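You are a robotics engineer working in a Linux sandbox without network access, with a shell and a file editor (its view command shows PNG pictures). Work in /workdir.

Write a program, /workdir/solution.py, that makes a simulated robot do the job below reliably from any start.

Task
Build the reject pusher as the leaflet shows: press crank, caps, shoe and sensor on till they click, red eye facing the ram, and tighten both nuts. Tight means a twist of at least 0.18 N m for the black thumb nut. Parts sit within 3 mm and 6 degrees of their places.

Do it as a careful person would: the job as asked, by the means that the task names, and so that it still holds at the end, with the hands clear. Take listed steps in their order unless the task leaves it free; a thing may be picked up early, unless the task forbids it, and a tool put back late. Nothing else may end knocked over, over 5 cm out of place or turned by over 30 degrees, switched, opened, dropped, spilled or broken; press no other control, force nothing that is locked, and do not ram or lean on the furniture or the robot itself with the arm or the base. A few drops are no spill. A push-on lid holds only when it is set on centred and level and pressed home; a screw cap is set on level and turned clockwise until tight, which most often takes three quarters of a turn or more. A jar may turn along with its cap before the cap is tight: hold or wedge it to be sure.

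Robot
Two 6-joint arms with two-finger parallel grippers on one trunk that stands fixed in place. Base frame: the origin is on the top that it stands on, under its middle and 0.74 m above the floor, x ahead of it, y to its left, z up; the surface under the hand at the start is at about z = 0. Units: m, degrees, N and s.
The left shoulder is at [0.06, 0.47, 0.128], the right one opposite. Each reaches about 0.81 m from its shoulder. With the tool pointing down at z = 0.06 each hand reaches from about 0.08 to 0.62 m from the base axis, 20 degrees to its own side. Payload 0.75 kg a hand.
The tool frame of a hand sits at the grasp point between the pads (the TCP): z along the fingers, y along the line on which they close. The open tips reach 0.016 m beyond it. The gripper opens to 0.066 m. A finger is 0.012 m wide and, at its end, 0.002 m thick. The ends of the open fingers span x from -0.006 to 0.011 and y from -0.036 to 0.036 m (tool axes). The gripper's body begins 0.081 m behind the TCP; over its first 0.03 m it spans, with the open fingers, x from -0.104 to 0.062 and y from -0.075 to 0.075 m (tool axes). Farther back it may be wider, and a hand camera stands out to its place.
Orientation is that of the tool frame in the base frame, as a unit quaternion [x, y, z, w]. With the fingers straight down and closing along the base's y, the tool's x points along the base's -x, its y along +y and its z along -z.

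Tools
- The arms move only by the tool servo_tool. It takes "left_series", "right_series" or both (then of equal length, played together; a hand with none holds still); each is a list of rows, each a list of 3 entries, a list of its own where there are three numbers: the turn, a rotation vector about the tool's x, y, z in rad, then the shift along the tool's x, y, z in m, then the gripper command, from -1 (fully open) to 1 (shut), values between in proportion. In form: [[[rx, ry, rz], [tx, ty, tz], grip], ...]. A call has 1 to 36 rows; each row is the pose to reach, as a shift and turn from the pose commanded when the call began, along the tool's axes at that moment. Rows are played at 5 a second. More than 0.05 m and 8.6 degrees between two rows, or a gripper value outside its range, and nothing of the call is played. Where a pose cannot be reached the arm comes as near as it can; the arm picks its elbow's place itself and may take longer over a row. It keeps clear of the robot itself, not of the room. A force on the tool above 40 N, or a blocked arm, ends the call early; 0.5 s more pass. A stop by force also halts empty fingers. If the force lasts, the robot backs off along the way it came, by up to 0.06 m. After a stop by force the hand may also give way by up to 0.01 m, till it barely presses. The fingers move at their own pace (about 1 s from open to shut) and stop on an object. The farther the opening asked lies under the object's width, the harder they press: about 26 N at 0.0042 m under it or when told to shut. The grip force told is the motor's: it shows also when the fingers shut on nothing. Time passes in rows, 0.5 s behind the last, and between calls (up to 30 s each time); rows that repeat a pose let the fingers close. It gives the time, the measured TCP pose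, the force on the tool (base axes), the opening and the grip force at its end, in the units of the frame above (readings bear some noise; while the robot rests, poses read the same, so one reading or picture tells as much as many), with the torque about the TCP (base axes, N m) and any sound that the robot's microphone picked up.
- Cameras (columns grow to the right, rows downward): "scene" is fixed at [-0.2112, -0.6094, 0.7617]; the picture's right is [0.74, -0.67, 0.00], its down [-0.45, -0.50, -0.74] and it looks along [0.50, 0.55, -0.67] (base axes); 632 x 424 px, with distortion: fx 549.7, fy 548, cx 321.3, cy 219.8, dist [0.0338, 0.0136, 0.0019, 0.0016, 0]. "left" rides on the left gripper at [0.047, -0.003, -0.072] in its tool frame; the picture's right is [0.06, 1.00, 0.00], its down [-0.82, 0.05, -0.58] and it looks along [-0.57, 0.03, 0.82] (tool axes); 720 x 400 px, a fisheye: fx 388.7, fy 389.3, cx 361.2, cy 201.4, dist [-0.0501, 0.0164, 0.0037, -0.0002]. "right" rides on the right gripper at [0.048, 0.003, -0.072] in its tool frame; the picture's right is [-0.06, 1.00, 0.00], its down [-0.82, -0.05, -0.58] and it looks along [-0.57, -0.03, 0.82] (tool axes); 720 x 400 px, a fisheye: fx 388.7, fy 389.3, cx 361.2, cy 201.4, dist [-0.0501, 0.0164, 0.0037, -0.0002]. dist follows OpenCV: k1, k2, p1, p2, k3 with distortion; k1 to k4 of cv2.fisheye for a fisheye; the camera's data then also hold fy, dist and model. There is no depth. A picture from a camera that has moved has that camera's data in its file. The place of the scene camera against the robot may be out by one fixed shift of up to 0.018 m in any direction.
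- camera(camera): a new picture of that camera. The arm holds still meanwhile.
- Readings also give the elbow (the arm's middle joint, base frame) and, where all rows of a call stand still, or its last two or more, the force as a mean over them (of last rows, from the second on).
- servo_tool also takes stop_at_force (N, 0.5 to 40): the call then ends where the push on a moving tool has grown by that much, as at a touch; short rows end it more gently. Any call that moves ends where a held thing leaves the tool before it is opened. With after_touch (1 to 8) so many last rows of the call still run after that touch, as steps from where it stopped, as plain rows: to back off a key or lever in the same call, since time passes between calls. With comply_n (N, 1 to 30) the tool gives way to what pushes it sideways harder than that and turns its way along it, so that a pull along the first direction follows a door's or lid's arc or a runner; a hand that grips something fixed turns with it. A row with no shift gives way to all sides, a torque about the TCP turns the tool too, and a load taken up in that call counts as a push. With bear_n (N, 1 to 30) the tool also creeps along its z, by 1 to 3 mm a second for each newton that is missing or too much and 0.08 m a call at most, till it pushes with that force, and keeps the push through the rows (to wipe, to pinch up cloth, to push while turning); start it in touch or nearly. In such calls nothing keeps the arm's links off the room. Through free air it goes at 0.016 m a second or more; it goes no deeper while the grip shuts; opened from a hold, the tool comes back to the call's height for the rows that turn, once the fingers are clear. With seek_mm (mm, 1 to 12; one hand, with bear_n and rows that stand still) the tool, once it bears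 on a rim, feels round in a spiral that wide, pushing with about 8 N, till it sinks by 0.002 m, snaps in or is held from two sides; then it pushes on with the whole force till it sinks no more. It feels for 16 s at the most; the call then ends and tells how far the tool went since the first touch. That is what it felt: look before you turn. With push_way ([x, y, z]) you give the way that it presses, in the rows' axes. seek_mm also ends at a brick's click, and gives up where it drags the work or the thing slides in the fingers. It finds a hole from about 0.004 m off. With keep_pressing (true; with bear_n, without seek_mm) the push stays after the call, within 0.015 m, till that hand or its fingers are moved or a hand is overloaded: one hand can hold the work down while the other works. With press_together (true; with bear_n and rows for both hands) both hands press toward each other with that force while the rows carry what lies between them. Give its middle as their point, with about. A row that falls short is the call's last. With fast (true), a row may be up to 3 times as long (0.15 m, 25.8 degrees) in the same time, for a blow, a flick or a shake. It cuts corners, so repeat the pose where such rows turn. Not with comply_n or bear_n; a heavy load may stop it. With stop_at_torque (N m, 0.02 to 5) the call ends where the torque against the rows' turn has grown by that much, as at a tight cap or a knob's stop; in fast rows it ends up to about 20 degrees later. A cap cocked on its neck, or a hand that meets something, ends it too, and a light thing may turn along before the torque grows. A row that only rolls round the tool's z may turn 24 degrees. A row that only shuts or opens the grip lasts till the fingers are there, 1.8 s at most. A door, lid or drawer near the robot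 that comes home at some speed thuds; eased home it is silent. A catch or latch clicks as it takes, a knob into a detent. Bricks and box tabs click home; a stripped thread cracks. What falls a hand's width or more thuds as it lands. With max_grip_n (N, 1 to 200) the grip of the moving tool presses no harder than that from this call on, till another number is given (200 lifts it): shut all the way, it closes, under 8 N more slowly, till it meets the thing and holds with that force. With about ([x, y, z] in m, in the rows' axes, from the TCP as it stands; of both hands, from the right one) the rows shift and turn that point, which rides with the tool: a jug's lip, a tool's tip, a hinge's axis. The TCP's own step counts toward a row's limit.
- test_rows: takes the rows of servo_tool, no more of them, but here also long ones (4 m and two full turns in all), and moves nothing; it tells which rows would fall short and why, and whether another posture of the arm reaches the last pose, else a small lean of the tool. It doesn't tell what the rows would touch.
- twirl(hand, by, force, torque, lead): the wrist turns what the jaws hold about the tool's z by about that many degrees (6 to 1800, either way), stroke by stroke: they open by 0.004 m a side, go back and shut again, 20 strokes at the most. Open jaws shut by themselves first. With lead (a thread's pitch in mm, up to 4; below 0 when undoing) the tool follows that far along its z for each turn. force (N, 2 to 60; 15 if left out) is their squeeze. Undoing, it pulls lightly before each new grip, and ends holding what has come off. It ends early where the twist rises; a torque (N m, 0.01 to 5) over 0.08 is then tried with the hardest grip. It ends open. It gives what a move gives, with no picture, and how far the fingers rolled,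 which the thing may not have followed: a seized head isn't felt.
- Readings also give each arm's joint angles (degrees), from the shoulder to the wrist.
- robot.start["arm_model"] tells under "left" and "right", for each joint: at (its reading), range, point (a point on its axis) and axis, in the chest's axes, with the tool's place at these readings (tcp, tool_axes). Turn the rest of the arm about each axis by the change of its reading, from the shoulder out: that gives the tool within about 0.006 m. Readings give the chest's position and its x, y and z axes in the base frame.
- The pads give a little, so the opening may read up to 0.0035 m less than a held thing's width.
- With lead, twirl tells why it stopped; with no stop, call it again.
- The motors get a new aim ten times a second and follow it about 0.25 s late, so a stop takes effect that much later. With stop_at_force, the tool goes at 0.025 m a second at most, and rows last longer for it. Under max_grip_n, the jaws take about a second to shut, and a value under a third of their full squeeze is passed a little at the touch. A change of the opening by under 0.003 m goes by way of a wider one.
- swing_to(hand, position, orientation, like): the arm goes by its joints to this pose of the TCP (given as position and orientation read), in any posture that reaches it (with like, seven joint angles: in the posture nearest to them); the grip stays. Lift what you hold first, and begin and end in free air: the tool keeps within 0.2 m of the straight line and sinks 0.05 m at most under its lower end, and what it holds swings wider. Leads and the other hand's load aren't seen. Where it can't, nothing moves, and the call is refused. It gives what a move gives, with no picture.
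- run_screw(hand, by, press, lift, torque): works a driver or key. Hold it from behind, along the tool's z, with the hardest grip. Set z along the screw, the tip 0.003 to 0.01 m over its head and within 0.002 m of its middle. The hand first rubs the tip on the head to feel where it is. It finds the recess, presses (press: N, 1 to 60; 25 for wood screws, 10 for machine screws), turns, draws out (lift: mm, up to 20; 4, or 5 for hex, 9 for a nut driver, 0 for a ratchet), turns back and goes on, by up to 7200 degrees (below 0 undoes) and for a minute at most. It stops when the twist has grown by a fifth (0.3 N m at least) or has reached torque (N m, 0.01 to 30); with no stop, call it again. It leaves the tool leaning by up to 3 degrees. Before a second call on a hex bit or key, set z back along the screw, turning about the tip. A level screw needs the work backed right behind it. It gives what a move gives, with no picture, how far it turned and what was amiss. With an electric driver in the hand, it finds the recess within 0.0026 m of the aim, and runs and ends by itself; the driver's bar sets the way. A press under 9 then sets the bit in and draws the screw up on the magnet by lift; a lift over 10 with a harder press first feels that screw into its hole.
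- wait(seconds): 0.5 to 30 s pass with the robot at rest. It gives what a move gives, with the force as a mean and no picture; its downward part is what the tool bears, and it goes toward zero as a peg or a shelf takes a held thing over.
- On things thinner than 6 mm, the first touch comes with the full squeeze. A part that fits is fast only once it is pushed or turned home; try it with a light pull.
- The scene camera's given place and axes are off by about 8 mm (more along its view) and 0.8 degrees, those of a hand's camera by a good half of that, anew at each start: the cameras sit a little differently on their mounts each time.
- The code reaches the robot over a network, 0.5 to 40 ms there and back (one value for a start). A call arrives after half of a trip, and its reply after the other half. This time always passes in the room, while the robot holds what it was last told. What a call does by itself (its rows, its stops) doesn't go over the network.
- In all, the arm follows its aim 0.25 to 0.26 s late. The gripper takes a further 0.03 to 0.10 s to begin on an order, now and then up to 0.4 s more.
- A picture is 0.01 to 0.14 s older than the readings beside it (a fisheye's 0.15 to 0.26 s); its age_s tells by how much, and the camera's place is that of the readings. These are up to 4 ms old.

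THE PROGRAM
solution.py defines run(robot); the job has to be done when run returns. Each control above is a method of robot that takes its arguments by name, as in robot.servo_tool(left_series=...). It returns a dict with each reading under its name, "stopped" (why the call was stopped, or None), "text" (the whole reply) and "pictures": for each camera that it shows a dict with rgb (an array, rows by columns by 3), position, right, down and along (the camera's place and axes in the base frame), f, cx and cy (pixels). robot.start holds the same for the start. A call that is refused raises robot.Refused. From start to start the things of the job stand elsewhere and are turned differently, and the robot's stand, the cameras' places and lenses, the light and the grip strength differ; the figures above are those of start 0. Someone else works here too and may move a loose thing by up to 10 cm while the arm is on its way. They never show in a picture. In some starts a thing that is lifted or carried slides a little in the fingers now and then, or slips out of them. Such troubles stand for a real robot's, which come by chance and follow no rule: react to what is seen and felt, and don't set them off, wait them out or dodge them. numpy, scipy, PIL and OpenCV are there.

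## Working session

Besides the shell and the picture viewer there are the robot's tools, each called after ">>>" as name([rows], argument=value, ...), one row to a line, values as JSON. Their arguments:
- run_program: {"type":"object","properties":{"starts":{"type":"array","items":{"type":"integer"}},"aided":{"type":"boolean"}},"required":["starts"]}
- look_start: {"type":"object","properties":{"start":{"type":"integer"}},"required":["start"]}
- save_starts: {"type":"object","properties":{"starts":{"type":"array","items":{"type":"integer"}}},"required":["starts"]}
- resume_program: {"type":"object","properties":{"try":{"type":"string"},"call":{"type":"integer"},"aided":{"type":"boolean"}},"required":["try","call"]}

Start 0 reads:
time_s: 0.0
left_position: [0.3198, 0.1532, 0.2204]
left_orientation: [0.001, 1.0, 0.004, -0.003]
left_wrist_force: [-0.7, 0.1, 0.3]
left_torque: [0.02, 0.03, -0.01]
left_gripper_width: 0.066
left_gripper_force: 0.0
left_joint angles: [50.6, 10.2, 0.0, 78.3, 0.0, 92.1, 50.5]
left_elbow: [0.131, 0.383, 0.413]
right_position: [0.3255, -0.1394, 0.22]
right_orientation: [-0.001, 1.0, -0.005, -0.004]
right_wrist_force: [-0.2, -1.2, 0.1]
right_torque: [0.01, -0.02, -0.01]
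right_gripper_width: 0.066
right_gripper_force: 0.0
right_joint angles: [51.2, 13.3, 0.0, 74.2, 0.0, 93.3, 51.1]
right_elbow: [0.139, -0.3711, 0.406]
chest position: [-0.0001, 0.0001, 0.128]
chest axes: [[1.0, 0.0, 0.0], [0.0, 1.0, 0.0], [0.0, 0.0, 1.0]]
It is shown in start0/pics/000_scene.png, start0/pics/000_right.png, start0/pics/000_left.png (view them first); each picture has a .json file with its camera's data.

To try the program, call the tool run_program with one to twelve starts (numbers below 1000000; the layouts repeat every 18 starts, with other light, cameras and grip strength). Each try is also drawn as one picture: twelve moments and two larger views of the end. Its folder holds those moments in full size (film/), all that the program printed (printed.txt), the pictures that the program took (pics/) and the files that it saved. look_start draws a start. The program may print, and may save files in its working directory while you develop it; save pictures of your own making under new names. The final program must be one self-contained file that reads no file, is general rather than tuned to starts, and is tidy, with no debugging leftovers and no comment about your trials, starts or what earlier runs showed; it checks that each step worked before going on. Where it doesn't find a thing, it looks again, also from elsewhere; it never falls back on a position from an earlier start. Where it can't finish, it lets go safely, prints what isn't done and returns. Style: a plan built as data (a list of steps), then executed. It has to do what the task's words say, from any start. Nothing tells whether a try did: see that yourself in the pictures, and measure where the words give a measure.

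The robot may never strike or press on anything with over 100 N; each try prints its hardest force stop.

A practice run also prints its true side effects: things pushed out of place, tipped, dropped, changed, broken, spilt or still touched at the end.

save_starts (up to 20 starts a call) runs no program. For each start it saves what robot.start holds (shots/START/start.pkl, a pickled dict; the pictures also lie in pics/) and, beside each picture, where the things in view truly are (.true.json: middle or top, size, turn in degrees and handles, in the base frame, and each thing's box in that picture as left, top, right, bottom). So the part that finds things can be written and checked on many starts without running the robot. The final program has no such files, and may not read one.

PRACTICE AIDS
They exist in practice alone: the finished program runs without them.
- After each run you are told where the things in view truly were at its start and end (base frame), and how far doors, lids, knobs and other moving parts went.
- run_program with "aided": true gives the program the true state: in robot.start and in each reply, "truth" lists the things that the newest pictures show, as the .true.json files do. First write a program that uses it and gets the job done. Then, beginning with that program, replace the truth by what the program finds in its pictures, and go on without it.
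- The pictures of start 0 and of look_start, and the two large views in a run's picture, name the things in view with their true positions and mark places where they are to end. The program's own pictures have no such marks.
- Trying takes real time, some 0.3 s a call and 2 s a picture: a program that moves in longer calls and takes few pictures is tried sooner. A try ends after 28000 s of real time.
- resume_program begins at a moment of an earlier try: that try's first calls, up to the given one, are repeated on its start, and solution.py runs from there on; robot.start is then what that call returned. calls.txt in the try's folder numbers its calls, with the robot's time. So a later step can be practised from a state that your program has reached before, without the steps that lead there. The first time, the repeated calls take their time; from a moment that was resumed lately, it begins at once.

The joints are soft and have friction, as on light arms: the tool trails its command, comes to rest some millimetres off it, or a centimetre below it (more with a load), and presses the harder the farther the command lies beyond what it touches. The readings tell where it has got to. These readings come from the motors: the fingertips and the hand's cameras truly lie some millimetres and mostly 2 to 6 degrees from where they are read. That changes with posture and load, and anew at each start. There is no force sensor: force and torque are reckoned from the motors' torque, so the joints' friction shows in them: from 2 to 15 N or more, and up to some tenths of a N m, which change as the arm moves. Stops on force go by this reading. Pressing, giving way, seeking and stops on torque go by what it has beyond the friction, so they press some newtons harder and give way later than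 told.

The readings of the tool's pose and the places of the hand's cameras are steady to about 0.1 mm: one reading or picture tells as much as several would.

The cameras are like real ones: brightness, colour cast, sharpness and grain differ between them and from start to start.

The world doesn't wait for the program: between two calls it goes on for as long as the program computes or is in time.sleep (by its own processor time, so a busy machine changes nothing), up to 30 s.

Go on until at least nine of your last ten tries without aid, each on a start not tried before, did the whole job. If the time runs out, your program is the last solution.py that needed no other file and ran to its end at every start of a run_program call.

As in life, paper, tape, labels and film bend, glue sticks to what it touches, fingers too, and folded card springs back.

```bash
cd /workdir; ls -laR . | head -60; cat start0/pics/*.json; nproc; free -g
```

```text
.:
total 16
drwxr-xr-x  4 agent agent 4096 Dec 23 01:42 .
drwxr-xr-x 22 root  root  4096 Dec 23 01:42 ..
drwxr-xr-x  2 agent agent 4096 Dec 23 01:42 pics
drwxr-xr-x  3 agent agent 4096 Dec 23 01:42 start0

./pics:
total 8
drwxr-xr-x 2 agent agent 4096 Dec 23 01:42 .
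drwxr-xr-x 4 agent agent 4096 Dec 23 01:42 ..

./start0:
total 12
drwxr-xr-x 3 agent agent 4096 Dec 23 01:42 .
drwxr-xr-x 4 agent agent 4096 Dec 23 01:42 ..
drwxr-xr-x 2 agent agent 4096 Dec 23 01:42 pics

./start0/pics:
total 1200
drwxr-xr-x 2 agent agent   4096 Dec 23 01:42 .
drwxr-xr-x 3 agent agent   4096 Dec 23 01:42 ..
-rw-r--r-- 1 agent agent    274 Jan  1  1970 000_left.json
-rw-r--r-- 1 agent agent 399185 Jan  1  1970 000_left.png
-rw-r--r-- 1 agent agent    275 Jan  1  1970 000_right.json
-rw-r--r-- 1 agent agent 419266 Jan  1  1970 000_right.png
-rw-r--r-- 1 agent agent    276 Jan  1  1970 000_scene.json
-rw-r--r-- 1 agent agent 381866 Jan  1  1970 000_scene.png
{"position": [0.273, 0.1496, 0.2929], "right": [-0.0569, 0.9983, 0.0088], "down": [0.8207, 0.0417, 0.5698], "along": [0.5685, 0.0397, -0.8218], "f": 388.7, "cx": 361.2, "cy": 201.4, "fy": 389.3, "dist": [-0.0501, 0.0164, 0.0037, -0.0002], "model": "fisheye", "age_s": 0.237}{"position": [0.2783, -0.136, 0.2923], "right": [0.06, 0.9981, -0.0104], "down": [0.8216, -0.0435, 0.5685], "along": [0.5671, -0.0426, -0.8226], "f": 388.7, "cx": 361.2, "cy": 201.4, "fy": 389.3, "dist": [-0.0501, 0.0164, 0.0037, -0.0002], "model": "fisheye", "age_s": 0.235}{"position": [-0.2112, -0.6094, 0.7617], "right": [0.7387, -0.674, 0.0], "down": [-0.4529, -0.4963, -0.7406], "along": [0.4992, 0.5471, -0.6719], "f": 549.7, "cx": 321.3, "cy": 219.8, "fy": 548.0, "dist": [0.0338, 0.0136, 0.0019, 0.0016, 0], "model": "radial", "age_s": 0.032}2
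               total        used        free      shared  buff/cache   available
Mem:               3           0           3           0           0           3
Swap:              0           0           0
```

View /workdir/start0/pics/000_scene.png

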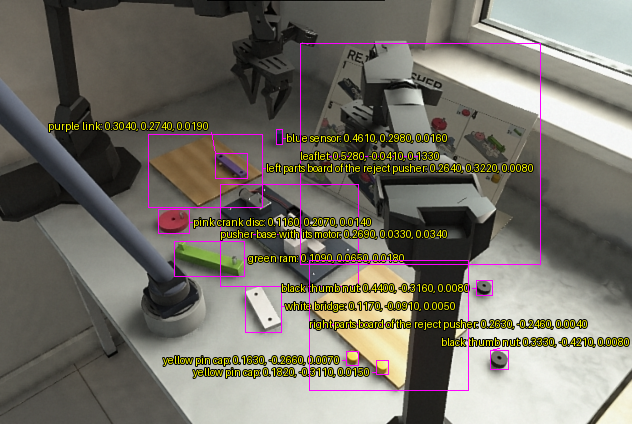

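View /workdir/start0/pics/000_right.png

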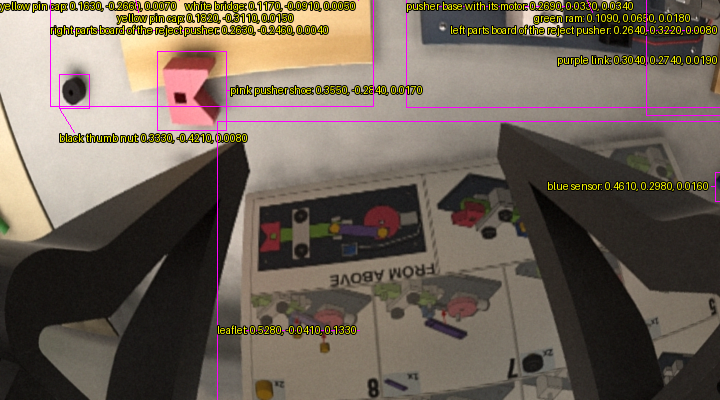

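View /workdir/start0/pics/000_left.png

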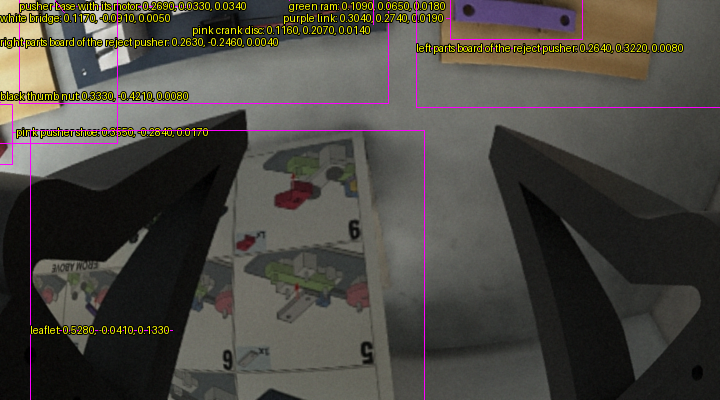

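>>> save_starts(starts=[0,1,2,3,4,5,6,7,8,9,10,11,12,13,14,15,16,17])

```text
shots/0: start.pkl, pics/000_scene.true.json, pics/000_right.true.json, pics/000_left.true.json
shots/1: start.pkl, pics/000_scene.true.json, pics/000_right.true.json, pics/000_left.true.json
shots/2: start.pkl, pics/000_scene.true.json, pics/000_right.true.json, pics/000_left.true.json
shots/3: start.pkl, pics/000_scene.true.json, pics/000_right.true.json, pics/000_left.true.json
shots/4: start.pkl, pics/000_scene.true.json, pics/000_right.true.json, pics/000_left.true.json
shots/5: start.pkl, pics/000_scene.true.json, pics/000_right.true.json, pics/000_left.true.json
shots/6: start.pkl, pics/000_scene.true.json, pics/000_right.true.json, pics/000_left.true.json
shots/7: start.pkl, pics/000_scene.true.json, pics/000_right.true.json, pics/000_left.true.json
shots/8: start.pkl, pics/000_scene.true.json, pics/000_right.true.json, pics/000_left.true.json
shots/9: start.pkl, pics/000_scene.true.json, pics/000_right.true.json, pics/000_left.true.json
shots/10: start.pkl, pics/000_scene.true.json, pics/000_right.true.json, pics/000_left.true.json
shots/11: start.pkl, pics/000_scene.true.json, pics/000_right.true.json, pics/000_left.true.json
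shots/12: start.pkl, pics/000_scene.true.json, pics/000_right.true.json, pics/000_left.true.json
shots/13: start.pkl, pics/000_scene.true.json, pics/000_right.true.json, pics/000_left.true.json
shots/14: start.pkl, pics/000_scene.true.json, pics/000_right.true.json, pics/000_left.true.json
shots/15: start.pkl, pics/000_scene.true.json, pics/000_right.true.json, pics/000_left.true.json
shots/16: start.pkl, pics/000_scene.true.json, pics/000_right.true.json, pics/000_left.true.json
shots/17: start.pkl, pics/000_scene.true.json, pics/000_right.true.json, pics/000_left.true.json
```

```bash
cd /workdir; ls -R shots | head -40; ls pics | head; cat shots/0/pics/*scene*.true.json 2>/dev/null; python3 -V; pip list 2>/dev/null
```

```text
shots:
0
1
10
11
12
13
14
15
16
17
2
3
4
5
6
7
8
9

shots/0:
pics
start.pkl

shots/0/pics:
000_left.json
000_left.png
000_left.true.json
000_right.json
000_right.png
000_right.true.json
000_scene.json
000_scene.png
000_scene.true.json

shots/1:
pics
start.pkl

shots/1/pics:
{"time_s": 0.0, "things": [{"name": "pusher base with its motor", "centre": [0.269, 0.033, 0.034], "size": [0.28, 0.12, 0.068], "yaw": -88.0, "tilt": 0, "foot_top_z": [0.0, 0.068], "box": [220, 184, 358, 286]}, {"name": "green ram", "centre": [0.109, 0.065, 0.018], "size": [0.134, 0.024, 0.036], "yaw": 118.0, "tilt": 0, "foot_top_z": [0.0, 0.036], "box": [174, 241, 244, 276]}, {"name": "purple link", "centre": [0.304, 0.274, 0.019], "size": [0.1, 0.018, 0.008], "yaw": -90.0, "tilt": 0, "foot_top_z": [0.015, 0.023], "box": [215, 153, 247, 178]}, {"name": "white bridge", "centre": [0.117, -0.091, 0.005], "size": [0.03, 0.09, 0.01], "yaw": -14.0, "tilt": 0, "foot_top_z": [0.0, 0.01], "box": [245, 286, 281, 332]}, {"name": "pink crank disc", "centre": [0.116, 0.207, 0.014], "size":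 [0.06, 0.06, 0.028], "yaw": -122.0, "tilt": 0, "foot_top_z": [0.0, 0.028], "box": [158, 209, 189, 233]}, {"name": "yellow pin cap", "centre": [0.163, -0.266, 0.007], "size": [0.018, 0.018, 0.013], "yaw": -100.0, "tilt": 0, "foot_top_z": [0.0, 0.013], "box": [346, 351, 358, 365]}, {"name": "yellow pin cap", "centre": [0.182, -0.311, 0.015], "size": [0.018, 0.018, 0.013], "yaw": -156.0, "tilt": 0, "foot_top_z": [0.008, 0.021], "box": [376, 360, 388, 374]}, {"name": "black thumb nut", "centre": [0.44, -0.316, 0.008], "size": [0.026, 0.026, 0.015], "yaw": 43.0, "tilt": 0, "foot_top_z": [0.0, 0.015], "box": [476, 280, 492, 295]}, {"name": "black thumb nut", "centre": [0.333, -0.421, 0.008], "size": [0.026, 0.026, 0.015], "yaw": -17.0, "tilt": 0, "foot_top_z": [0.0, 0.015], "box": [490, 350, 508, 369]}, {"name": "pink pusher shoe", "centre": [0.355, -0.284, 0.017], "size": [0.038, 0.052, 0.02], "yaw": 80.0, "tilt": 14, "foot_top_z": [0.0, 0.033]}, {"name": "blue sensor", "centre": [0.461, 0.298, 0.016], "size": [0.02, 0.014, 0.032], "yaw": 47.0, "tilt": 0, "foot_top_z": [0.0, 0.032], "box": [276, 129, 282, 144]}, {"name": "right parts board of the reject pusher", "centre": [0.263, -0.246, 0.004], "size": [0.21, 0.17, 0.008], "yaw": -90.0, "tilt": 0, "foot_top_z": [0.0, 0.008], "box": [309, 260, 468, 390]}, {"name": "leaflet", "centre": [0.528, -0.041, 0.133], "size": [0.42, 0.193, 0.265], "yaw": -82.0, "tilt": 0, "foot_top_z": [0.0, 0.265], "box": [300, 43, 540, 264]}, {"name": "left parts board of the reject pusher", "centre": [0.264, 0.322, 0.008], "size": [0.21, 0.17, 0.015], "yaw": -90.0, "tilt": 0, "foot_top_z": [0.0, 0.015], "box": [148, 134, 262, 207]}]}Python 3.13.15
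```

```bash
cd /workdir; cat > show_truth.py <<'E'
import json,sys,pickle
for s in range(18):
    d={}
    for c in ['scene','left','right']:
        for t in json.load(open(f'shots/{s}/pics/000_{c}.true.json'))['things']:
            d[(t['name'],tuple(t['centre']))]=t
    print('start',s)
    for k in sorted(d):
        t=d[k]; print('   ',t['name'][:22].ljust(22),t['centre'],t['size'],t['yaw'],t['tilt'],t['foot_top_z'],{k:v for k,v in t.items() if k not in('name','centre','size','yaw','tilt','foot_top_z','box')} or '')
E
python3 show_truth.py; python3 -c "
import pickle,cv2,scipy,numpy
print(cv2.__version__,scipy.__version__,numpy.__version__)
d=pickle.load(open('shots/0/start.pkl','rb'))
for k,v in d.items():
    if k!='pictures': print(k,v)
print({k:list(v) for k,v in d['pictures'].items()})
"; which gcc g++ cc clang; python3 -c "help('modules')" 2>/dev/null | tail -70 | tr -s ' \n' ' '
```

```text
start 0
    black thumb nut        [0.333, -0.421, 0.008] [0.026, 0.026, 0.015] -17.0 0 [0.0, 0.015] 
    black thumb nut        [0.44, -0.316, 0.008] [0.026, 0.026, 0.015] 43.0 0 [0.0, 0.015] 
    blue sensor            [0.461, 0.298, 0.016] [0.02, 0.014, 0.032] 47.0 0 [0.0, 0.032] 
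    green ram              [0.109, 0.065, 0.018] [0.134, 0.024, 0.036] 118.0 0 [0.0, 0.036] 
    leaflet                [0.528, -0.041, 0.133] [0.42, 0.193, 0.265] -82.0 0 [0.0, 0.265] 
    left parts board of th [0.264, 0.322, 0.008] [0.21, 0.17, 0.015] -90.0 0 [0.0, 0.015] 
    pink crank disc        [0.116, 0.207, 0.014] [0.06, 0.06, 0.028] -122.0 0 [0.0, 0.028] 
    pink pusher shoe       [0.355, -0.284, 0.017] [0.038, 0.052, 0.02] 80.0 14 [0.0, 0.033] 
    purple link            [0.304, 0.274, 0.019] [0.1, 0.018, 0.008] -90.0 0 [0.015, 0.023] 
    pusher base with its m [0.269, 0.033, 0.034] [0.28, 0.12, 0.068] -88.0 0 [0.0, 0.068] 
    right parts board of t [0.263, -0.246, 0.004] [0.21, 0.17, 0.008] -90.0 0 [0.0, 0.008] 
    white bridge           [0.117, -0.091, 0.005] [0.03, 0.09, 0.01] -14.0 0 [0.0, 0.01] 
    yellow pin cap         [0.163, -0.266, 0.007] [0.018, 0.018, 0.013] -100.0 0 [0.0, 0.013] 
    yellow pin cap         [0.182, -0.311, 0.015] [0.018, 0.018, 0.013] -156.0 0 [0.008, 0.021] 
start 1
    black thumb nut        [0.317, -0.414, 0.012] [0.026, 0.026, 0.015] 5.0 90 [-0.005, 0.029] 
    black thumb nut        [0.371, -0.215, 0.008] [0.026, 0.026, 0.015] 83.0 0 [0.0, 0.015] 
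    blue sensor            [0.229, 0.341, 0.024] [0.02, 0.014, 0.032] -61.0 0 [0.008, 0.04] 
    green ram              [0.118, 0.27, 0.023] [0.134, 0.024, 0.036] 128.0 5 [0.0, 0.046] 
    leaflet                [0.539, -0.084, 0.133] [0.42, 0.193, 0.265] -97.0 0 [0.0, 0.265] 
    left parts board of th [0.243, 0.295, 0.008] [0.21, 0.17, 0.015] -98.0 0 [0.0, 0.015] 
    pink crank disc        [0.364, 0.269, 0.014] [0.06, 0.06, 0.028] -120.0 0 [0.0, 0.028] 
    pink pusher shoe       [0.188, -0.367, 0.018] [0.038, 0.052, 0.02] 134.0 0 [0.008, 0.028] 
    purple link            [0.277, 0.243, 0.019] [0.1, 0.018, 0.008] -98.0 0 [0.015, 0.023] 
    pusher base with its m [0.226, -0.003, 0.034] [0.28, 0.12, 0.068] -87.0 0 [0.0, 0.068] 
    right parts board of t [0.252, -0.29, 0.004] [0.21, 0.17, 0.008] -94.0 0 [0.0, 0.008] 
    white bridge           [0.352, 0.022, 0.005] [0.03, 0.09, 0.01] 143.0 0 [0.0, 0.01] 
    yellow pin cap         [0.175, -0.19, 0.015] [0.018, 0.018, 0.013] 40.0 0 [0.008, 0.021] 
    yellow pin cap         [0.267, -0.414, 0.007] [0.018, 0.018, 0.013] 20.0 0 [0.0, 0.013] 
start 2
    black thumb nut        [0.232, -0.409, 0.008] [0.026, 0.026, 0.015] 28.0 0 [0.0, 0.015] 
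    black thumb nut        [0.357, -0.093, 0.008] [0.026, 0.026, 0.015] 80.0 0 [0.0, 0.015] 
    blue sensor            [0.257, 0.249, 0.024] [0.02, 0.014, 0.032] 56.0 0 [0.008, 0.04] 
    green ram              [0.389, 0.311, 0.018] [0.134, 0.024, 0.036] -82.0 0 [0.0, 0.036] 
    leaflet                [0.517, 0.013, 0.133] [0.42, 0.193, 0.265] -91.0 0 [0.0, 0.265] 
    left parts board of th [0.263, 0.314, 0.008] [0.21, 0.17, 0.015] -90.0 0 [0.0, 0.015] 
    pink crank disc        [0.283, 0.493, 0.014] [0.06, 0.06, 0.028] 100.0 0 [0.0, 0.028] 
    pink pusher shoe       [0.216, -0.286, 0.018] [0.038, 0.052, 0.02] 27.0 0 [0.008, 0.028] 
    purple link            [0.303, 0.266, 0.019] [0.1, 0.018, 0.008] -90.0 0 [0.015, 0.023] 
    pusher base with its m [0.255, 0.02, 0.034] [0.28, 0.12, 0.068] -87.0 0 [0.0, 0.068] 
    right parts board of t [0.263, -0.246, 0.004] [0.21, 0.17, 0.008] -90.0 0 [0.0, 0.008] 
    white bridge           [0.335, -0.419, 0.005] [0.03, 0.09, 0.01] -104.0 0 [0.0, 0.01] 
    yellow pin cap         [0.035, -0.248, 0.007] [0.018, 0.018, 0.013] 33.0 0 [0.0, 0.013] 
    yellow pin cap         [0.15, -0.085, 0.007] [0.018, 0.018, 0.013] -80.0 0 [0.0, 0.013] 
start 3
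    black thumb nut        [0.079, -0.269, 0.008] [0.026, 0.026, 0.015] 114.0 0 [0.0, 0.015] 
    black thumb nut        [0.307, -0.188, 0.011] [0.026, 0.026, 0.015] 156.0 48 [-0.007, 0.028] 
    blue sensor            [0.199, 0.204, 0.024] [0.02, 0.014, 0.032] -107.0 0 [0.008, 0.04] 
    green ram              [0.085, 0.202, 0.024] [0.134, 0.024, 0.036] -169.0 5 [0.0, 0.049] 
    leaflet                [0.479, 0.066, 0.133] [0.42, 0.193, 0.265] -78.0 0 [0.0, 0.265] 
    left parts board of th [0.202, 0.275, 0.008] [0.21, 0.17, 0.015] -98.0 0 [0.0, 0.015] 
    pink crank disc        [0.176, 0.333, 0.022] [0.06, 0.06, 0.028] -86.0 0 [0.008, 0.036] 
    pink pusher shoe       [0.219, -0.21, 0.018] [0.038, 0.052, 0.02] 50.0 0 [0.008, 0.028] 
    purple link            [0.235, 0.222, 0.019] [0.1, 0.018, 0.008] -98.0 0 [0.015, 0.023] 
    pusher base with its m [0.213, -0.016, 0.034] [0.28, 0.12, 0.068] -90.0 0 [0.0, 0.068] 
    right parts board of t [0.223, -0.301, 0.004] [0.21, 0.17, 0.008] -90.0 0 [0.0, 0.008] 
    white bridge           [0.413, -0.346, 0.005] [0.03, 0.09, 0.01] -142.0 0 [0.0, 0.01] 
    yellow pin cap         [0.074, -0.316, 0.007] [0.018, 0.018, 0.013] 95.0 0 [0.0, 0.013] 
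    yellow pin cap         [0.163, -0.343, 0.015] [0.018, 0.018, 0.013] 83.0 0 [0.008, 0.021] 
start 4
    black thumb nut        [0.106, -0.001, 0.008] [0.026, 0.026, 0.015] -117.0 0 [0.0, 0.015] 
    black thumb nut        [0.387, -0.389, 0.008] [0.026, 0.026, 0.015] -100.0 0 [0.0, 0.015] 
    blue sensor            [0.196, 0.293, 0.024] [0.02, 0.014, 0.032] 94.0 0 [0.008, 0.04] 
    green ram              [0.372, 0.266, 0.018] [0.134, 0.024, 0.036] -43.0 0 [0.0, 0.036] 
    leaflet                [0.474, -0.086, 0.133] [0.42, 0.193, 0.265] -108.0 0 [0.0, 0.265] 
    left parts board of th [0.213, 0.264, 0.008] [0.21, 0.17, 0.015] -90.0 0 [0.0, 0.015] 
    pink crank disc        [0.257, 0.434, 0.014] [0.06, 0.06, 0.028] -107.0 0 [0.0, 0.028] 
    pink pusher shoe       [-0.006, -0.149, 0.01] [0.038, 0.052, 0.02] -178.0 0 [0.0, 0.02] 
    purple link            [0.253, 0.216, 0.019] [0.1, 0.018, 0.008] -90.0 0 [0.015, 0.023] 
    pusher base with its m [0.232, -0.021, 0.034] [0.28, 0.12, 0.068] -94.0 0 [0.0, 0.068] 
    right parts board of t [0.207, -0.288, 0.004] [0.21, 0.17, 0.008] -89.0 0 [0.0, 0.008] 
    white bridge           [0.149, -0.229, 0.013] [0.03, 0.09, 0.01] -152.0 0 [0.008, 0.018] 
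    yellow pin cap         [0.024, -0.216, 0.007] [0.018, 0.018, 0.013] 120.0 0 [0.0, 0.013] 
    yellow pin cap         [0.286, -0.459, 0.007] [0.018, 0.018, 0.013] -33.0 0 [0.0, 0.013] 
start 5
    black thumb nut        [0.053, -0.206, 0.008] [0.026, 0.026, 0.015] -74.0 0 [0.0, 0.015] 
    black thumb nut        [0.468, -0.236, 0.008] [0.026, 0.026, 0.015] -42.0 0 [0.0, 0.015] 
    blue sensor            [0.143, 0.145, 0.016] [0.02, 0.014, 0.032] 1.0 0 [0.0, 0.032] 
    green ram              [0.313, 0.432, 0.025] [0.134, 0.024, 0.036] 64.0 6 [0.0, 0.051] 
    leaflet                [0.522, 0.045, 0.133] [0.42, 0.193, 0.265] -90.0 0 [0.0, 0.265] 
    left parts board of th [0.272, 0.32, 0.008] [0.21, 0.17, 0.015] -93.0 0 [0.0, 0.015] 
    pink crank disc        [0.071, 0.308, 0.014] [0.06, 0.06, 0.028] -77.0 0 [0.0, 0.028] 
    pink pusher shoe       [0.215, -0.208, 0.018] [0.038, 0.052, 0.02] -166.0 0 [0.008, 0.028] 
    purple link            [0.309, 0.269, 0.019] [0.1, 0.018, 0.008] -93.0 0 [0.015, 0.023] 
    pusher base with its m [0.281, 0.029, 0.034] [0.28, 0.12, 0.068] -82.0 0 [0.0, 0.068] 
    right parts board of t [0.263, -0.246, 0.004] [0.21, 0.17, 0.008] -90.0 0 [0.0, 0.008] 
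    white bridge           [0.126, -0.112, 0.005] [0.03, 0.09, 0.01] 26.0 0 [0.0, 0.01] 
    yellow pin cap         [0.362, -0.329, 0.007] [0.018, 0.018, 0.013] -167.0 0 [0.0, 0.013] 
    yellow pin cap         [0.401, -0.145, 0.009] [0.018, 0.018, 0.013] 161.0 86 [-0.003, 0.021] 
start 6
    black thumb nut        [0.17, -0.011, 0.008] [0.026, 0.026, 0.015] 53.0 0 [0.0, 0.015] 
    black thumb nut        [0.259, -0.34, 0.016] [0.026, 0.026, 0.015] -149.0 0 [0.008, 0.023] 
    blue sensor            [0.378, 0.223, 0.01] [0.02, 0.014, 0.032] -12.0 90 [0.0, 0.02] 
    green ram              [0.375, 0.401, 0.023] [0.134, 0.024, 0.036] -119.0 7 [0.0, 0.046] 
    leaflet                [0.55, 0.038, 0.133] [0.42, 0.193, 0.265] -80.0 0 [0.0, 0.265] 
    left parts board of th [0.263, 0.314, 0.008] [0.21, 0.17, 0.015] -90.0 0 [0.0, 0.015] 
    pink crank disc        [0.264, 0.465, 0.014] [0.06, 0.06, 0.028] -116.0 0 [0.0, 0.028] 
    pink pusher shoe       [0.393, -0.236, 0.01] [0.038, 0.052, 0.02] 144.0 0 [0.0, 0.02] 
    purple link            [0.303, 0.266, 0.019] [0.1, 0.018, 0.008] -90.0 0 [0.015, 0.023] 
    pusher base with its m [0.303, 0.038, 0.034] [0.28, 0.12, 0.068] -90.0 0 [0.0, 0.068] 
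    right parts board of t [0.249, -0.239, 0.004] [0.21, 0.17, 0.008] -82.0 0 [0.0, 0.008] 
    white bridge           [0.294, -0.205, 0.013] [0.03, 0.09, 0.01] -8.0 0 [0.008, 0.018] 
    yellow pin cap         [0.22, -0.401, 0.007] [0.018, 0.018, 0.013] -20.0 0 [0.0, 0.013] 
    yellow pin cap         [0.326, -0.329, 0.015] [0.018, 0.018, 0.013] 179.0 0 [0.008, 0.021] 
start 7
    black thumb nut        [0.136, -0.238, 0.016] [0.026, 0.026, 0.015] -38.0 0 [0.008, 0.023] 
    black thumb nut        [0.321, -0.146, 0.008] [0.026, 0.026, 0.015] -25.0 0 [0.0, 0.015] 
    blue sensor            [0.378, 0.285, 0.016] [0.02, 0.014, 0.032] -51.0 0 [0.0, 0.032] 
    green ram              [0.114, 0.194, 0.025] [0.134, 0.024, 0.036] 6.0 6 [0.0, 0.05] 
    leaflet                [0.466, -0.094, 0.133] [0.42, 0.193, 0.265] -93.0 0 [0.0, 0.265] 
    left parts board of th [0.195, 0.266, 0.008] [0.21, 0.17, 0.015] -78.0 0 [0.0, 0.015] 
    pink crank disc        [0.131, 0.28, 0.022] [0.06, 0.06, 0.028] 93.0 0 [0.008, 0.036] 
    pink pusher shoe       [0.087, -0.121, 0.01] [0.038, 0.052, 0.02] 33.0 0 [0.0, 0.02] 
    purple link            [0.244, 0.227, 0.019] [0.1, 0.018, 0.008] -78.0 0 [0.015, 0.023] 
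    pusher base with its m [0.212, -0.011, 0.034] [0.28, 0.12, 0.068] -90.0 0 [0.0, 0.068] 
    right parts board of t [0.208, -0.288, 0.004] [0.21, 0.17, 0.008] -87.0 0 [0.0, 0.008] 
    white bridge           [0.245, -0.286, 0.013] [0.03, 0.09, 0.01] -98.0 0 [0.008, 0.018] 
    yellow pin cap         [0.284, -0.386, 0.015] [0.018, 0.018, 0.013] -92.0 0 [0.008, 0.021] 
    yellow pin cap         [0.33, -0.299, 0.007] [0.018, 0.018, 0.013] 92.0 0 [0.0, 0.013] 
start 8
    black thumb nut        [0.227, -0.196, 0.016] [0.026, 0.026, 0.015] 133.0 0 [0.008, 0.023] 
    black thumb nut        [0.359, -0.158, 0.008] [0.026, 0.026, 0.015] -72.0 0 [0.0, 0.015] 
    blue sensor            [0.21, 0.285, 0.024] [0.02, 0.014, 0.032] -166.0 0 [0.008, 0.04] 
    green ram              [0.161, 0.203, 0.018] [0.134, 0.024, 0.036] -90.0 0 [0.0, 0.036] 
    leaflet                [0.517, -0.012, 0.133] [0.42, 0.193, 0.265] -91.0 0 [0.0, 0.265] 
    left parts board of th [0.263, 0.264, 0.008] [0.21, 0.17, 0.015] -90.0 0 [0.0, 0.015] 
    pink crank disc        [0.356, 0.39, 0.019] [0.06, 0.06, 0.028] -169.0 9 [-0.002, 0.04] 
    pink pusher shoe       [0.231, -0.264, 0.018] [0.038, 0.052, 0.02] 89.0 0 [0.008, 0.028] 
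    purple link            [0.303, 0.216, 0.019] [0.1, 0.018, 0.008] -90.0 0 [0.015, 0.023] 
    pusher base with its m [0.263, -0.016, 0.034] [0.28, 0.12, 0.068] -90.0 0 [0.0, 0.068] 
    right parts board of t [0.263, -0.296, 0.004] [0.21, 0.17, 0.008] -90.0 0 [0.0, 0.008] 
    white bridge           [0.415, -0.321, 0.005] [0.03, 0.09, 0.01] -36.0 0 [0.0, 0.01] 
    yellow pin cap         [0.179, -0.256, 0.015] [0.018, 0.018, 0.013] 156.0 0 [0.008, 0.021] 
    yellow pin cap         [0.277, -0.316, 0.015] [0.018, 0.018, 0.013] -59.0 0 [0.008, 0.021] 
start 9
    black thumb nut        [0.224, -0.411, 0.008] [0.026, 0.026, 0.015] 8.0 0 [0.0, 0.015] 
    black thumb nut        [0.437, -0.305, 0.008] [0.026, 0.026, 0.015] -49.0 0 [0.0, 0.015] 
    blue sensor            [0.179, 0.392, 0.024] [0.02, 0.014, 0.032] -113.0 0 [0.008, 0.04] 
    green ram              [0.133, 0.303, 0.023] [0.134, 0.024, 0.036] 160.0 4 [0.0, 0.046] 
    leaflet                [0.54, -0.043, 0.133] [0.42, 0.193, 0.265] -79.0 0 [0.0, 0.265] 
    left parts board of th [0.263, 0.314, 0.008] [0.21, 0.17, 0.015] -90.0 0 [0.0, 0.015] 
    pink crank disc        [0.436, 0.3, 0.014] [0.06, 0.06, 0.028] -84.0 0 [0.0, 0.028] 
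    pink pusher shoe       [0.141, -0.208, 0.014] [0.038, 0.052, 0.02] 141.0 8 [0.0, 0.029] 
    purple link            [0.303, 0.266, 0.019] [0.1, 0.018, 0.008] -90.0 0 [0.015, 0.023] 
    pusher base with its m [0.236, 0.034, 0.034] [0.28, 0.12, 0.068] 34.0 0 [0.0, 0.068] 
    right parts board of t [0.25, -0.231, 0.004] [0.21, 0.17, 0.008] -96.0 0 [0.0, 0.008] 
    white bridge           [0.171, -0.338, 0.012] [0.03, 0.09, 0.01] 2.0 8 [0.0, 0.023] 
    yellow pin cap         [0.252, -0.348, 0.009] [0.018, 0.018, 0.013] 171.0 98 [-0.004, 0.023] 
    yellow pin cap         [0.298, -0.387, 0.007] [0.018, 0.018, 0.013] -128.0 0 [0.0, 0.013] 
start 10
    black thumb nut        [0.216, -0.328, 0.016] [0.026, 0.026, 0.015] -13.0 0 [0.008, 0.023] 
    black thumb nut        [0.306, -0.333, 0.016] [0.026, 0.026, 0.015] -58.0 0 [0.008, 0.023] 
    blue sensor            [0.083, 0.244, 0.016] [0.02, 0.014, 0.032] -62.0 0 [0.0, 0.032] 
    green ram              [0.229, 0.323, 0.026] [0.134, 0.024, 0.036] 51.0 0 [0.008, 0.044] 
    leaflet                [0.522, 0.053, 0.133] [0.42, 0.193, 0.265] -97.0 0 [0.0, 0.265] 
    left parts board of th [0.263, 0.314, 0.008] [0.21, 0.17, 0.015] -90.0 0 [0.0, 0.015] 
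    pink crank disc        [0.436, 0.371, 0.014] [0.06, 0.06, 0.028] -28.0 0 [0.0, 0.028] 
    pink pusher shoe       [0.133, -0.141, 0.01] [0.038, 0.052, 0.02] 161.0 0 [0.0, 0.02] 
    purple link            [0.303, 0.266, 0.019] [0.1, 0.018, 0.008] -90.0 0 [0.015, 0.023] 
    pusher base with its m [0.28, 0.031, 0.034] [0.28, 0.12, 0.068] -98.0 0 [0.0, 0.068] 
    right parts board of t [0.263, -0.246, 0.004] [0.21, 0.17, 0.008] -90.0 0 [0.0, 0.008] 
    white bridge           [0.045, -0.184, 0.005] [0.03, 0.09, 0.01] 145.0 0 [0.0, 0.01] 
    yellow pin cap         [0.097, -0.295, 0.007] [0.018, 0.018, 0.013] -41.0 0 [0.0, 0.013] 
    yellow pin cap         [0.36, -0.188, 0.007] [0.018, 0.018, 0.013] 162.0 0 [0.0, 0.013] 
start 11
    black thumb nut        [0.116, -0.159, 0.008] [0.026, 0.026, 0.015] 165.0 0 [0.0, 0.015] 
    black thumb nut        [0.253, -0.227, 0.016] [0.026, 0.026, 0.015] -176.0 0 [0.008, 0.023] 
    blue sensor            [0.211, 0.431, 0.016] [0.02, 0.014, 0.032] 84.0 0 [0.0, 0.032] 
    green ram              [0.09, 0.216, 0.018] [0.134, 0.024, 0.036] -117.0 0 [0.0, 0.036] 
    leaflet                [0.548, 0.035, 0.133] [0.42, 0.193, 0.265] -98.0 0 [0.0, 0.265] 
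    left parts board of th [0.263, 0.314, 0.008] [0.21, 0.17, 0.015] -90.0 0 [0.0, 0.015] 
    pink crank disc        [0.453, 0.326, 0.014] [0.06, 0.06, 0.028] -122.0 0 [0.0, 0.028] 
    pink pusher shoe       [0.053, -0.184, 0.01] [0.038, 0.052, 0.02] -13.0 0 [0.0, 0.02] 
    purple link            [0.303, 0.266, 0.019] [0.1, 0.018, 0.008] -90.0 0 [0.015, 0.023] 
    pusher base with its m [0.268, 0.022, 0.034] [0.28, 0.12, 0.068] -84.0 0 [0.0, 0.068] 
    right parts board of t [0.263, -0.246, 0.004] [0.21, 0.17, 0.008] -90.0 0 [0.0, 0.008] 
    white bridge           [0.228, -0.321, 0.013] [0.03, 0.09, 0.01] 151.0 0 [0.008, 0.018] 
    yellow pin cap         [0.139, -0.217, 0.007] [0.018, 0.018, 0.013] -173.0 0 [0.0, 0.013] 
    yellow pin cap         [0.289, -0.419, 0.007] [0.018, 0.018, 0.013] 46.0 0 [0.0, 0.013] 
start 12
    black thumb nut        [0.134, -0.285, 0.008] [0.026, 0.026, 0.015] 79.0 0 [0.0, 0.015] 
    black thumb nut        [0.242, -0.236, 0.016] [0.026, 0.026, 0.015] -63.0 0 [0.008, 0.023] 
    blue sensor            [0.393, 0.367, 0.016] [0.02, 0.014, 0.032] 88.0 0 [0.0, 0.032] 
    green ram              [0.326, 0.489, 0.018] [0.134, 0.024, 0.036] 5.0 0 [0.0, 0.036] 
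    leaflet                [0.547, 0.104, 0.133] [0.42, 0.193, 0.265] -105.0 0 [0.0, 0.265] 
    left parts board of th [0.263, 0.314, 0.008] [0.21, 0.17, 0.015] -90.0 0 [0.0, 0.015] 
    pink crank disc        [0.172, 0.311, 0.021] [0.06, 0.06, 0.028] 83.0 14 [-0.001, 0.043] 
    pink pusher shoe       [0.345, -0.181, 0.018] [0.038, 0.052, 0.02] 172.0 0 [0.008, 0.028] 
    purple link            [0.303, 0.266, 0.019] [0.1, 0.018, 0.008] -90.0 0 [0.015, 0.023] 
    pusher base with its m [0.224, 0.031, 0.034] [0.28, 0.12, 0.068] 28.0 0 [0.0, 0.068] 
    right parts board of t [0.263, -0.246, 0.004] [0.21, 0.17, 0.008] -90.0 0 [0.0, 0.008] 
    white bridge           [0.17, -0.375, 0.005] [0.03, 0.09, 0.01] -88.0 0 [0.0, 0.01] 
    yellow pin cap         [0.174, -0.119, 0.007] [0.018, 0.018, 0.013] 68.0 0 [0.0, 0.013] 
    yellow pin cap         [0.192, -0.316, 0.015] [0.018, 0.018, 0.013] -55.0 0 [0.008, 0.021] 
start 13
    black thumb nut        [0.163, -0.283, 0.008] [0.026, 0.026, 0.015] -90.0 0 [0.0, 0.015] 
    black thumb nut        [0.245, -0.403, 0.008] [0.026, 0.026, 0.015] 11.0 0 [0.0, 0.015] 
    green ram              [0.132, 0.28, 0.024] [0.134, 0.024, 0.036] -35.0 5 [0.0, 0.047] 
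    leaflet                [0.514, 0.018, 0.133] [0.42, 0.193, 0.265] -100.0 0 [0.0, 0.265] 
    left parts board of th [0.245, 0.325, 0.008] [0.21, 0.17, 0.015] -88.0 0 [0.0, 0.015] 
    pink crank disc        [0.521, 0.377, 0.014] [0.06, 0.06, 0.028] -135.0 0 [0.0, 0.028] 
    pink pusher shoe       [0.105, -0.073, 0.01] [0.038, 0.052, 0.02] -124.0 0 [0.0, 0.02] 
    purple link            [0.287, 0.278, 0.019] [0.1, 0.018, 0.008] -88.0 0 [0.015, 0.023] 
    pusher base with its m [0.277, 0.017, 0.034] [0.28, 0.12, 0.068] -90.0 0 [0.0, 0.068] 
    right parts board of t [0.263, -0.246, 0.004] [0.21, 0.17, 0.008] -90.0 0 [0.0, 0.008] 
    white bridge           [0.075, -0.191, 0.005] [0.03, 0.09, 0.01] -141.0 0 [0.0, 0.01] 
    yellow pin cap         [0.304, -0.387, 0.007] [0.018, 0.018, 0.013] -140.0 0 [0.0, 0.013] 
    yellow pin cap         [0.423, -0.257, 0.007] [0.018, 0.018, 0.013] -6.0 0 [0.0, 0.013] 
start 14
    black thumb nut        [0.076, -0.146, 0.008] [0.026, 0.026, 0.015] -170.0 0 [0.0, 0.015] 
    black thumb nut        [0.323, -0.327, 0.016] [0.026, 0.026, 0.015] 166.0 0 [0.008, 0.023] 
    blue sensor            [0.29, 0.381, 0.016] [0.02, 0.014, 0.032] -106.0 0 [0.0, 0.032] 
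    green ram              [0.051, 0.264, 0.018] [0.134, 0.024, 0.036] -83.0 0 [0.0, 0.036] 
    leaflet                [0.529, 0.033, 0.133] [0.42, 0.193, 0.265] -77.0 0 [0.0, 0.265] 
    left parts board of th [0.263, 0.264, 0.008] [0.21, 0.17, 0.015] -90.0 0 [0.0, 0.015] 
    pink crank disc        [0.137, 0.186, 0.014] [0.06, 0.06, 0.028] -110.0 0 [0.0, 0.028] 
    pink pusher shoe       [0.268, -0.47, 0.01] [0.038, 0.052, 0.02] -125.0 0 [0.0, 0.02] 
    purple link            [0.303, 0.216, 0.019] [0.1, 0.018, 0.008] -90.0 0 [0.015, 0.023] 
    pusher base with its m [0.285, -0.019, 0.034] [0.28, 0.12, 0.068] -78.0 0 [0.0, 0.068] 
    right parts board of t [0.263, -0.296, 0.004] [0.21, 0.17, 0.008] -90.0 0 [0.0, 0.008] 
    white bridge           [0.18, -0.232, 0.013] [0.03, 0.09, 0.01] 59.0 0 [0.008, 0.018] 
    yellow pin cap         [0.194, -0.313, 0.015] [0.018, 0.018, 0.013] -27.0 0 [0.008, 0.021] 
    yellow pin cap         [0.435, -0.33, 0.007] [0.018, 0.018, 0.013] 29.0 0 [0.0, 0.013] 
start 15
    black thumb nut        [0.058, -0.263, 0.008] [0.026, 0.026, 0.015] 46.0 0 [0.0, 0.015] 
    black thumb nut        [0.302, -0.467, 0.008] [0.026, 0.026, 0.015] 98.0 0 [0.0, 0.015] 
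    blue sensor            [0.07, 0.264, 0.016] [0.02, 0.014, 0.032] 3.0 0 [0.0, 0.032] 
    green ram              [0.164, 0.14, 0.016] [0.134, 0.024, 0.036] -2.0 77 [0.0, 0.032] 
    leaflet                [0.524, -0.086, 0.133] [0.42, 0.193, 0.265] -98.0 0 [0.0, 0.265] 
    left parts board of th [0.263, 0.272, 0.008] [0.21, 0.17, 0.015] -90.0 0 [0.0, 0.015] 
    pink crank disc        [0.024, 0.192, 0.014] [0.06, 0.06, 0.028] -140.0 0 [0.0, 0.028] 
    pink pusher shoe       [0.231, -0.443, 0.01] [0.038, 0.052, 0.02] 122.0 0 [0.0, 0.02] 
    purple link            [0.304, 0.225, 0.019] [0.1, 0.018, 0.008] -90.0 0 [0.015, 0.023] 
    pusher base with its m [0.263, -0.016, 0.034] [0.28, 0.12, 0.068] -90.0 0 [0.0, 0.068] 
    right parts board of t [0.257, -0.305, 0.004] [0.21, 0.17, 0.008] -93.0 0 [0.0, 0.008] 
    white bridge           [0.31, -0.213, 0.013] [0.03, 0.09, 0.01] 71.0 0 [0.008, 0.018] 
    yellow pin cap         [0.166, -0.235, 0.01] [0.018, 0.018, 0.013] -86.0 33 [-0.002, 0.022] 
    yellow pin cap         [0.404, -0.366, 0.007] [0.018, 0.018, 0.013] -131.0 0 [0.0, 0.013] 
start 16
    black thumb nut        [0.244, -0.459, 0.008] [0.026, 0.026, 0.015] 82.0 0 [0.0, 0.015] 
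    black thumb nut        [0.372, 0.021, 0.008] [0.026, 0.026, 0.015] -118.0 0 [0.0, 0.015] 
    blue sensor            [0.219, 0.439, 0.016] [0.02, 0.014, 0.032] 154.0 0 [0.0, 0.032] 
    green ram              [0.034, 0.199, 0.018] [0.134, 0.024, 0.036] 18.0 0 [0.0, 0.036] 
    leaflet                [0.507, -0.07, 0.133] [0.42, 0.193, 0.265] -90.0 0 [0.0, 0.265] 
    left parts board of th [0.263, 0.264, 0.008] [0.21, 0.17, 0.015] -90.0 0 [0.0, 0.015] 
    pink crank disc        [0.111, 0.333, 0.014] [0.06, 0.06, 0.028] 95.0 0 [0.0, 0.028] 
    pink pusher shoe       [0.356, -0.365, 0.016] [0.038, 0.052, 0.02] -78.0 13 [0.0, 0.033] 
    purple link            [0.303, 0.216, 0.019] [0.1, 0.018, 0.008] -90.0 0 [0.015, 0.023] 
    pusher base with its m [0.149, -0.014, 0.034] [0.28, 0.12, 0.068] 79.0 0 [0.0, 0.068] 
    right parts board of t [0.263, -0.296, 0.004] [0.21, 0.17, 0.008] -90.0 0 [0.0, 0.008] 
    white bridge           [0.173, -0.227, 0.011] [0.03, 0.09, 0.01] 180.0 26 [0.0, 0.023] 
    yellow pin cap         [0.368, -0.272, 0.007] [0.018, 0.018, 0.013] 152.0 0 [0.0, 0.013] 
    yellow pin cap         [0.376, -0.161, 0.007] [0.018, 0.018, 0.013] -66.0 0 [0.0, 0.013] 
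start 17
    black thumb nut        [0.095, -0.32, 0.008] [0.026, 0.026, 0.015] 46.0 0 [0.0, 0.015] 
    black thumb nut        [0.248, -0.405, 0.008] [0.026, 0.026, 0.015] -168.0 0 [0.0, 0.015] 
    blue sensor            [0.186, 0.115, 0.016] [0.02, 0.014, 0.032] -6.0 0 [0.0, 0.032] 
    green ram              [0.026, 0.301, 0.018] [0.134, 0.024, 0.036] 53.0 0 [0.0, 0.036] 
    leaflet                [0.539, 0.093, 0.133] [0.42, 0.193, 0.265] -90.0 0 [0.0, 0.265] 
    left parts board of th [0.263, 0.314, 0.008] [0.21, 0.17, 0.015] -90.0 0 [0.0, 0.015] 
    pink crank disc        [0.253, 0.489, 0.014] [0.06, 0.06, 0.028] -177.0 0 [0.0, 0.028] 
    pink pusher shoe       [0.114, -0.052, 0.01] [0.038, 0.052, 0.02] 171.0 0 [0.0, 0.02] 
    purple link            [0.303, 0.266, 0.019] [0.1, 0.018, 0.008] -90.0 0 [0.015, 0.023] 
    pusher base with its m [0.272, 0.042, 0.034] [0.28, 0.12, 0.068] -90.0 0 [0.0, 0.068] 
    right parts board of t [0.263, -0.246, 0.004] [0.21, 0.17, 0.008] -90.0 0 [0.0, 0.008] 
    white bridge           [0.381, -0.178, 0.005] [0.03, 0.09, 0.01] -179.0 0 [0.0, 0.01] 
    yellow pin cap         [0.288, -0.245, 0.015] [0.018, 0.018, 0.013] 150.0 0 [0.008, 0.021] 
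    yellow pin cap         [0.38, -0.058, 0.007] [0.018, 0.018, 0.013] 162.0 0 [0.0, 0.013] 
4.12.0 1.16.1 2.3.5
stopped None
text time_s: 0.0
left_position: [0.3198, 0.1532, 0.2204]
left_orientation: [0.001, 1.0, 0.004, -0.003]
left_wrist_force: [-0.7, 0.1, 0.3]
left_torque: [0.02, 0.03, -0.01]
left_gripper_width: 0.066
left_gripper_force: 0.0
left_joint angles: [50.6, 10.2, 0.0, 78.3, 0.0, 92.1, 50.5]
left_elbow: [0.131, 0.383, 0.413]
right_position: [0.3255, -0.1394, 0.22]
right_orientation: [-0.001, 1.0, -0.005, -0.004]
right_wrist_force: [-0.2, -1.2, 0.1]
right_torque: [0.01, -0.02, -0.01]
right_gripper_width: 0.066
right_gripper_force: 0.0
right_joint angles: [51.2, 13.3, 0.0, 74.2, 0.0, 93.3, 51.1]
right_elbow: [0.139, -0.3711, 0.406]
chest position: [-0.0001, 0.0001, 0.128]
chest axes: [[1.0, 0.0, 0.0], [0.0, 1.0, 0.0], [0.0, 0.0, 1.0]]
time_s 0.0
left_position [0.3198, 0.1532, 0.2204]
left_orientation [0.001, 1.0, 0.004, -0.003]
left_wrist_force [-0.7, 0.1, 0.3]
left_torque [0.02, 0.03, -0.01]
left_gripper_width 0.066
left_gripper_force 0.0
left_joint angles [50.6, 10.2, 0.0, 78.3, 0.0, 92.1, 50.5]
left_elbow [0.131, 0.383, 0.413]
right_position [0.3255, -0.1394, 0.22]
right_orientation [-0.001, 1.0, -0.005, -0.004]
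right_wrist_force [-0.2, -1.2, 0.1]
right_torque [0.01, -0.02, -0.01]
right_gripper_width 0.066
right_gripper_force 0.0
right_joint angles [51.2, 13.3, 0.0, 74.2, 0.0, 93.3, 51.1]
right_elbow [0.139, -0.3711, 0.406]
chest position [-0.0001, 0.0001, 0.128]
chest axes [[1.0, 0.0, 0.0], [0.0, 1.0, 0.0], [0.0, 0.0, 1.0]]
arm_model {'left': {'at': [50.63, 10.24, 0.0, 78.31, 0.03, 92.09, 50.52], 'range': [[-175.0, 175.0], [-104.0, 70.0], [0.0, 0.0], [2.0, 178.0], [-175.0, 175.0], [-105.0, 126.0], [-175.0, 175.0]], 'point': [[0.06, 0.47, -0.048], [0.06, 0.47, 0.0], [0.06, 0.47, 0.0], [0.131, 0.3835, 0.2847], [0.2578, 0.2289, 0.2898], [0.3212, 0.1516, 0.2923], [0.3204, 0.1525, 0.1876]], 'axis': [[0.0, 0.0, -1.0], [0.7731, 0.6343, 0.0], [0.0, 0.0, 0.0], [0.7731, 0.6343, 0.0], [-0.6341, 0.7728, -0.0255], [0.7731, 0.6343, -0.0006], [0.0075, -0.0082, 0.9999]], 'slides': [False, False, False, False, False, False, False], 'tcp': [0.3198, 0.1533, 0.0926], 'tool_axes': [[-1.0, 0.001, 0.0067], [0.0011, 1.0, 0.0082], [-0.0067, 0.0082, -0.9999]]}, 'right': {'at': [51.23, 13.26, 0.0, 74.21, 0.03, 93.32, 51.12], 'range': [[-175.0, 175.0], [-104.0, 70.0], [0.0, 0.0], [2.0, 178.0], [-175.0, 175.0], [-105.0, 126.0], [-175.0, 175.0]], 'point': [[0.06, -0.47, -0.048], [0.06, -0.47, 0.0], [0.06, -0.47, 0.0], [0.1394, -0.3712, 0.2784], [0.2645, -0.2154, 0.2872], [0.327, -0.1375, 0.2917], [0.3261, -0.1386, 0.1869]], 'axis': [[0.0, 0.0, 1.0], [-0.7797, 0.6262, 0.0], [0.0, 0.0, 0.0], [-0.7797, 0.6262, 0.0], [0.6255, 0.7789, 0.0443], [-0.7797, 0.6261, 0.0006], [-0.009, -0.0103, -0.9999]], 'slides': [False, False, False, False, False, False, False], 'tcp': [0.3253, -0.1395, 0.0919], 'tool_axes': [[-1.0, -0.0012, 0.0082], [-0.0013, 0.9999, -0.0103], [-0.0082, -0.0103, -0.9999]]}}
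{'scene': ['position', 'right', 'down', 'along', 'f', 'cx', 'cy', 'fy', 'dist', 'model', 'age_s', 'rgb'], 'right': ['position', 'right', 'down', 'along', 'f', 'cx', 'cy', 'fy', 'dist', 'model', 'age_s', 'rgb'], 'left': ['position', 'right', 'down', 'along', 'f', 'cx', 'cy', 'fy', 'dist', 'model', 'age_s', 'rgb']}
_bz2 _testimportmultiple graphlib site _codecs _testinternalcapi grp smtplib _codecs_cn _testlimitedcapi gzip socket _codecs_hk _testmultiphase hashlib socketserver _codecs_iso2022 _testsinglephase heapq sqlite3 _codecs_jp _thread hmac sre_compile _codecs_kr _threading_local html sre_constants _codecs_tw _tokenize http sre_parse _collections _tracemalloc idlelib ssl _collections_abc _typing imaplib stat _colorize _uuid importlib statistics _compat_pickle _warnings importlib_resources string _compression _weakref inspect stringprep _contextvars _weakrefset io struct _csv _xxtestfuzz ipaddress subprocess _ctypes _zoneinfo itertools symtable _ctypes_test abc json sys _curses absl keyword sysconfig _curses_panel antigravity linecache syslog _datetime argparse locale tabnanny _dbm array logging tarfile _decimal ast lzma tempfile _elementtree asyncio mailbox termios _functools atexit marshal test _gdbm base64 math textwrap _hashlib bdb mimetypes this _heapq binascii mmap threading _imp bisect modulefinder time _interpchannels builtins mujoco timeit _interpqueues bz2 multiprocessing tkinter _interpreters cProfile netrc token _io calendar ntpath tokenize _ios_support cmath nturl2path tomllib _json cmd numbers trace _locale code numpy traceback _lsprof codecs opcode tracemalloc _lzma codeop operator tty _markupbase collections optparse turtle _md5 colorsys os turtledemo _multibytecodec compileall pathlib types _multiprocessing concurrent pdb typing _opcode configparser pickle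 typing_extensions _opcode_metadata contextlib pickletools unicodedata _operator contextvars pkgutil unittest _osx_support copy platform urllib _pickle copyreg plistlib uuid _posixshmem csv poplib venv _posixsubprocess ctypes posix warnings _py_abc curses posixpath wave _pydatetime cv2 pprint weakref _pydecimal dataclasses profile webbrowser _pyio datetime pstats wsgiref _pylong dbm pty xml _pyrepl decimal pwd xmlrpc _queue difflib py_compile xxlimited _random dis pyclbr xxlimited_35 _sha1 doctest pydoc xxsubtype _sha2 email pydoc_data zipapp _sha3 encodings pyexpat zipfile _signal ensurepip queue zipimport _sitebuiltins enum quopri zipp _socket errno random zlib _sqlite3 etils re zoneinfo _sre faulthandler readline _ssl fcntl reprlib _stat filecmp resource Enter any module name to get more help. Or, type "modules spam" to search for modules whose name or summary contain the string "spam". which: no gcc in (/usr/local/sbin:/usr/local/bin:/usr/sbin:/usr/bin:/sbin:/bin)
which: no g++ in (/usr/local/sbin:/usr/local/bin:/usr/sbin:/usr/bin:/sbin:/bin)
which: no cc in (/usr/local/sbin:/usr/local/bin:/usr/sbin:/usr/bin:/sbin:/bin)
which: no clang in (/usr/local/sbin:/usr/local/bin:/usr/sbin:/usr/bin:/sbin:/bin)
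```

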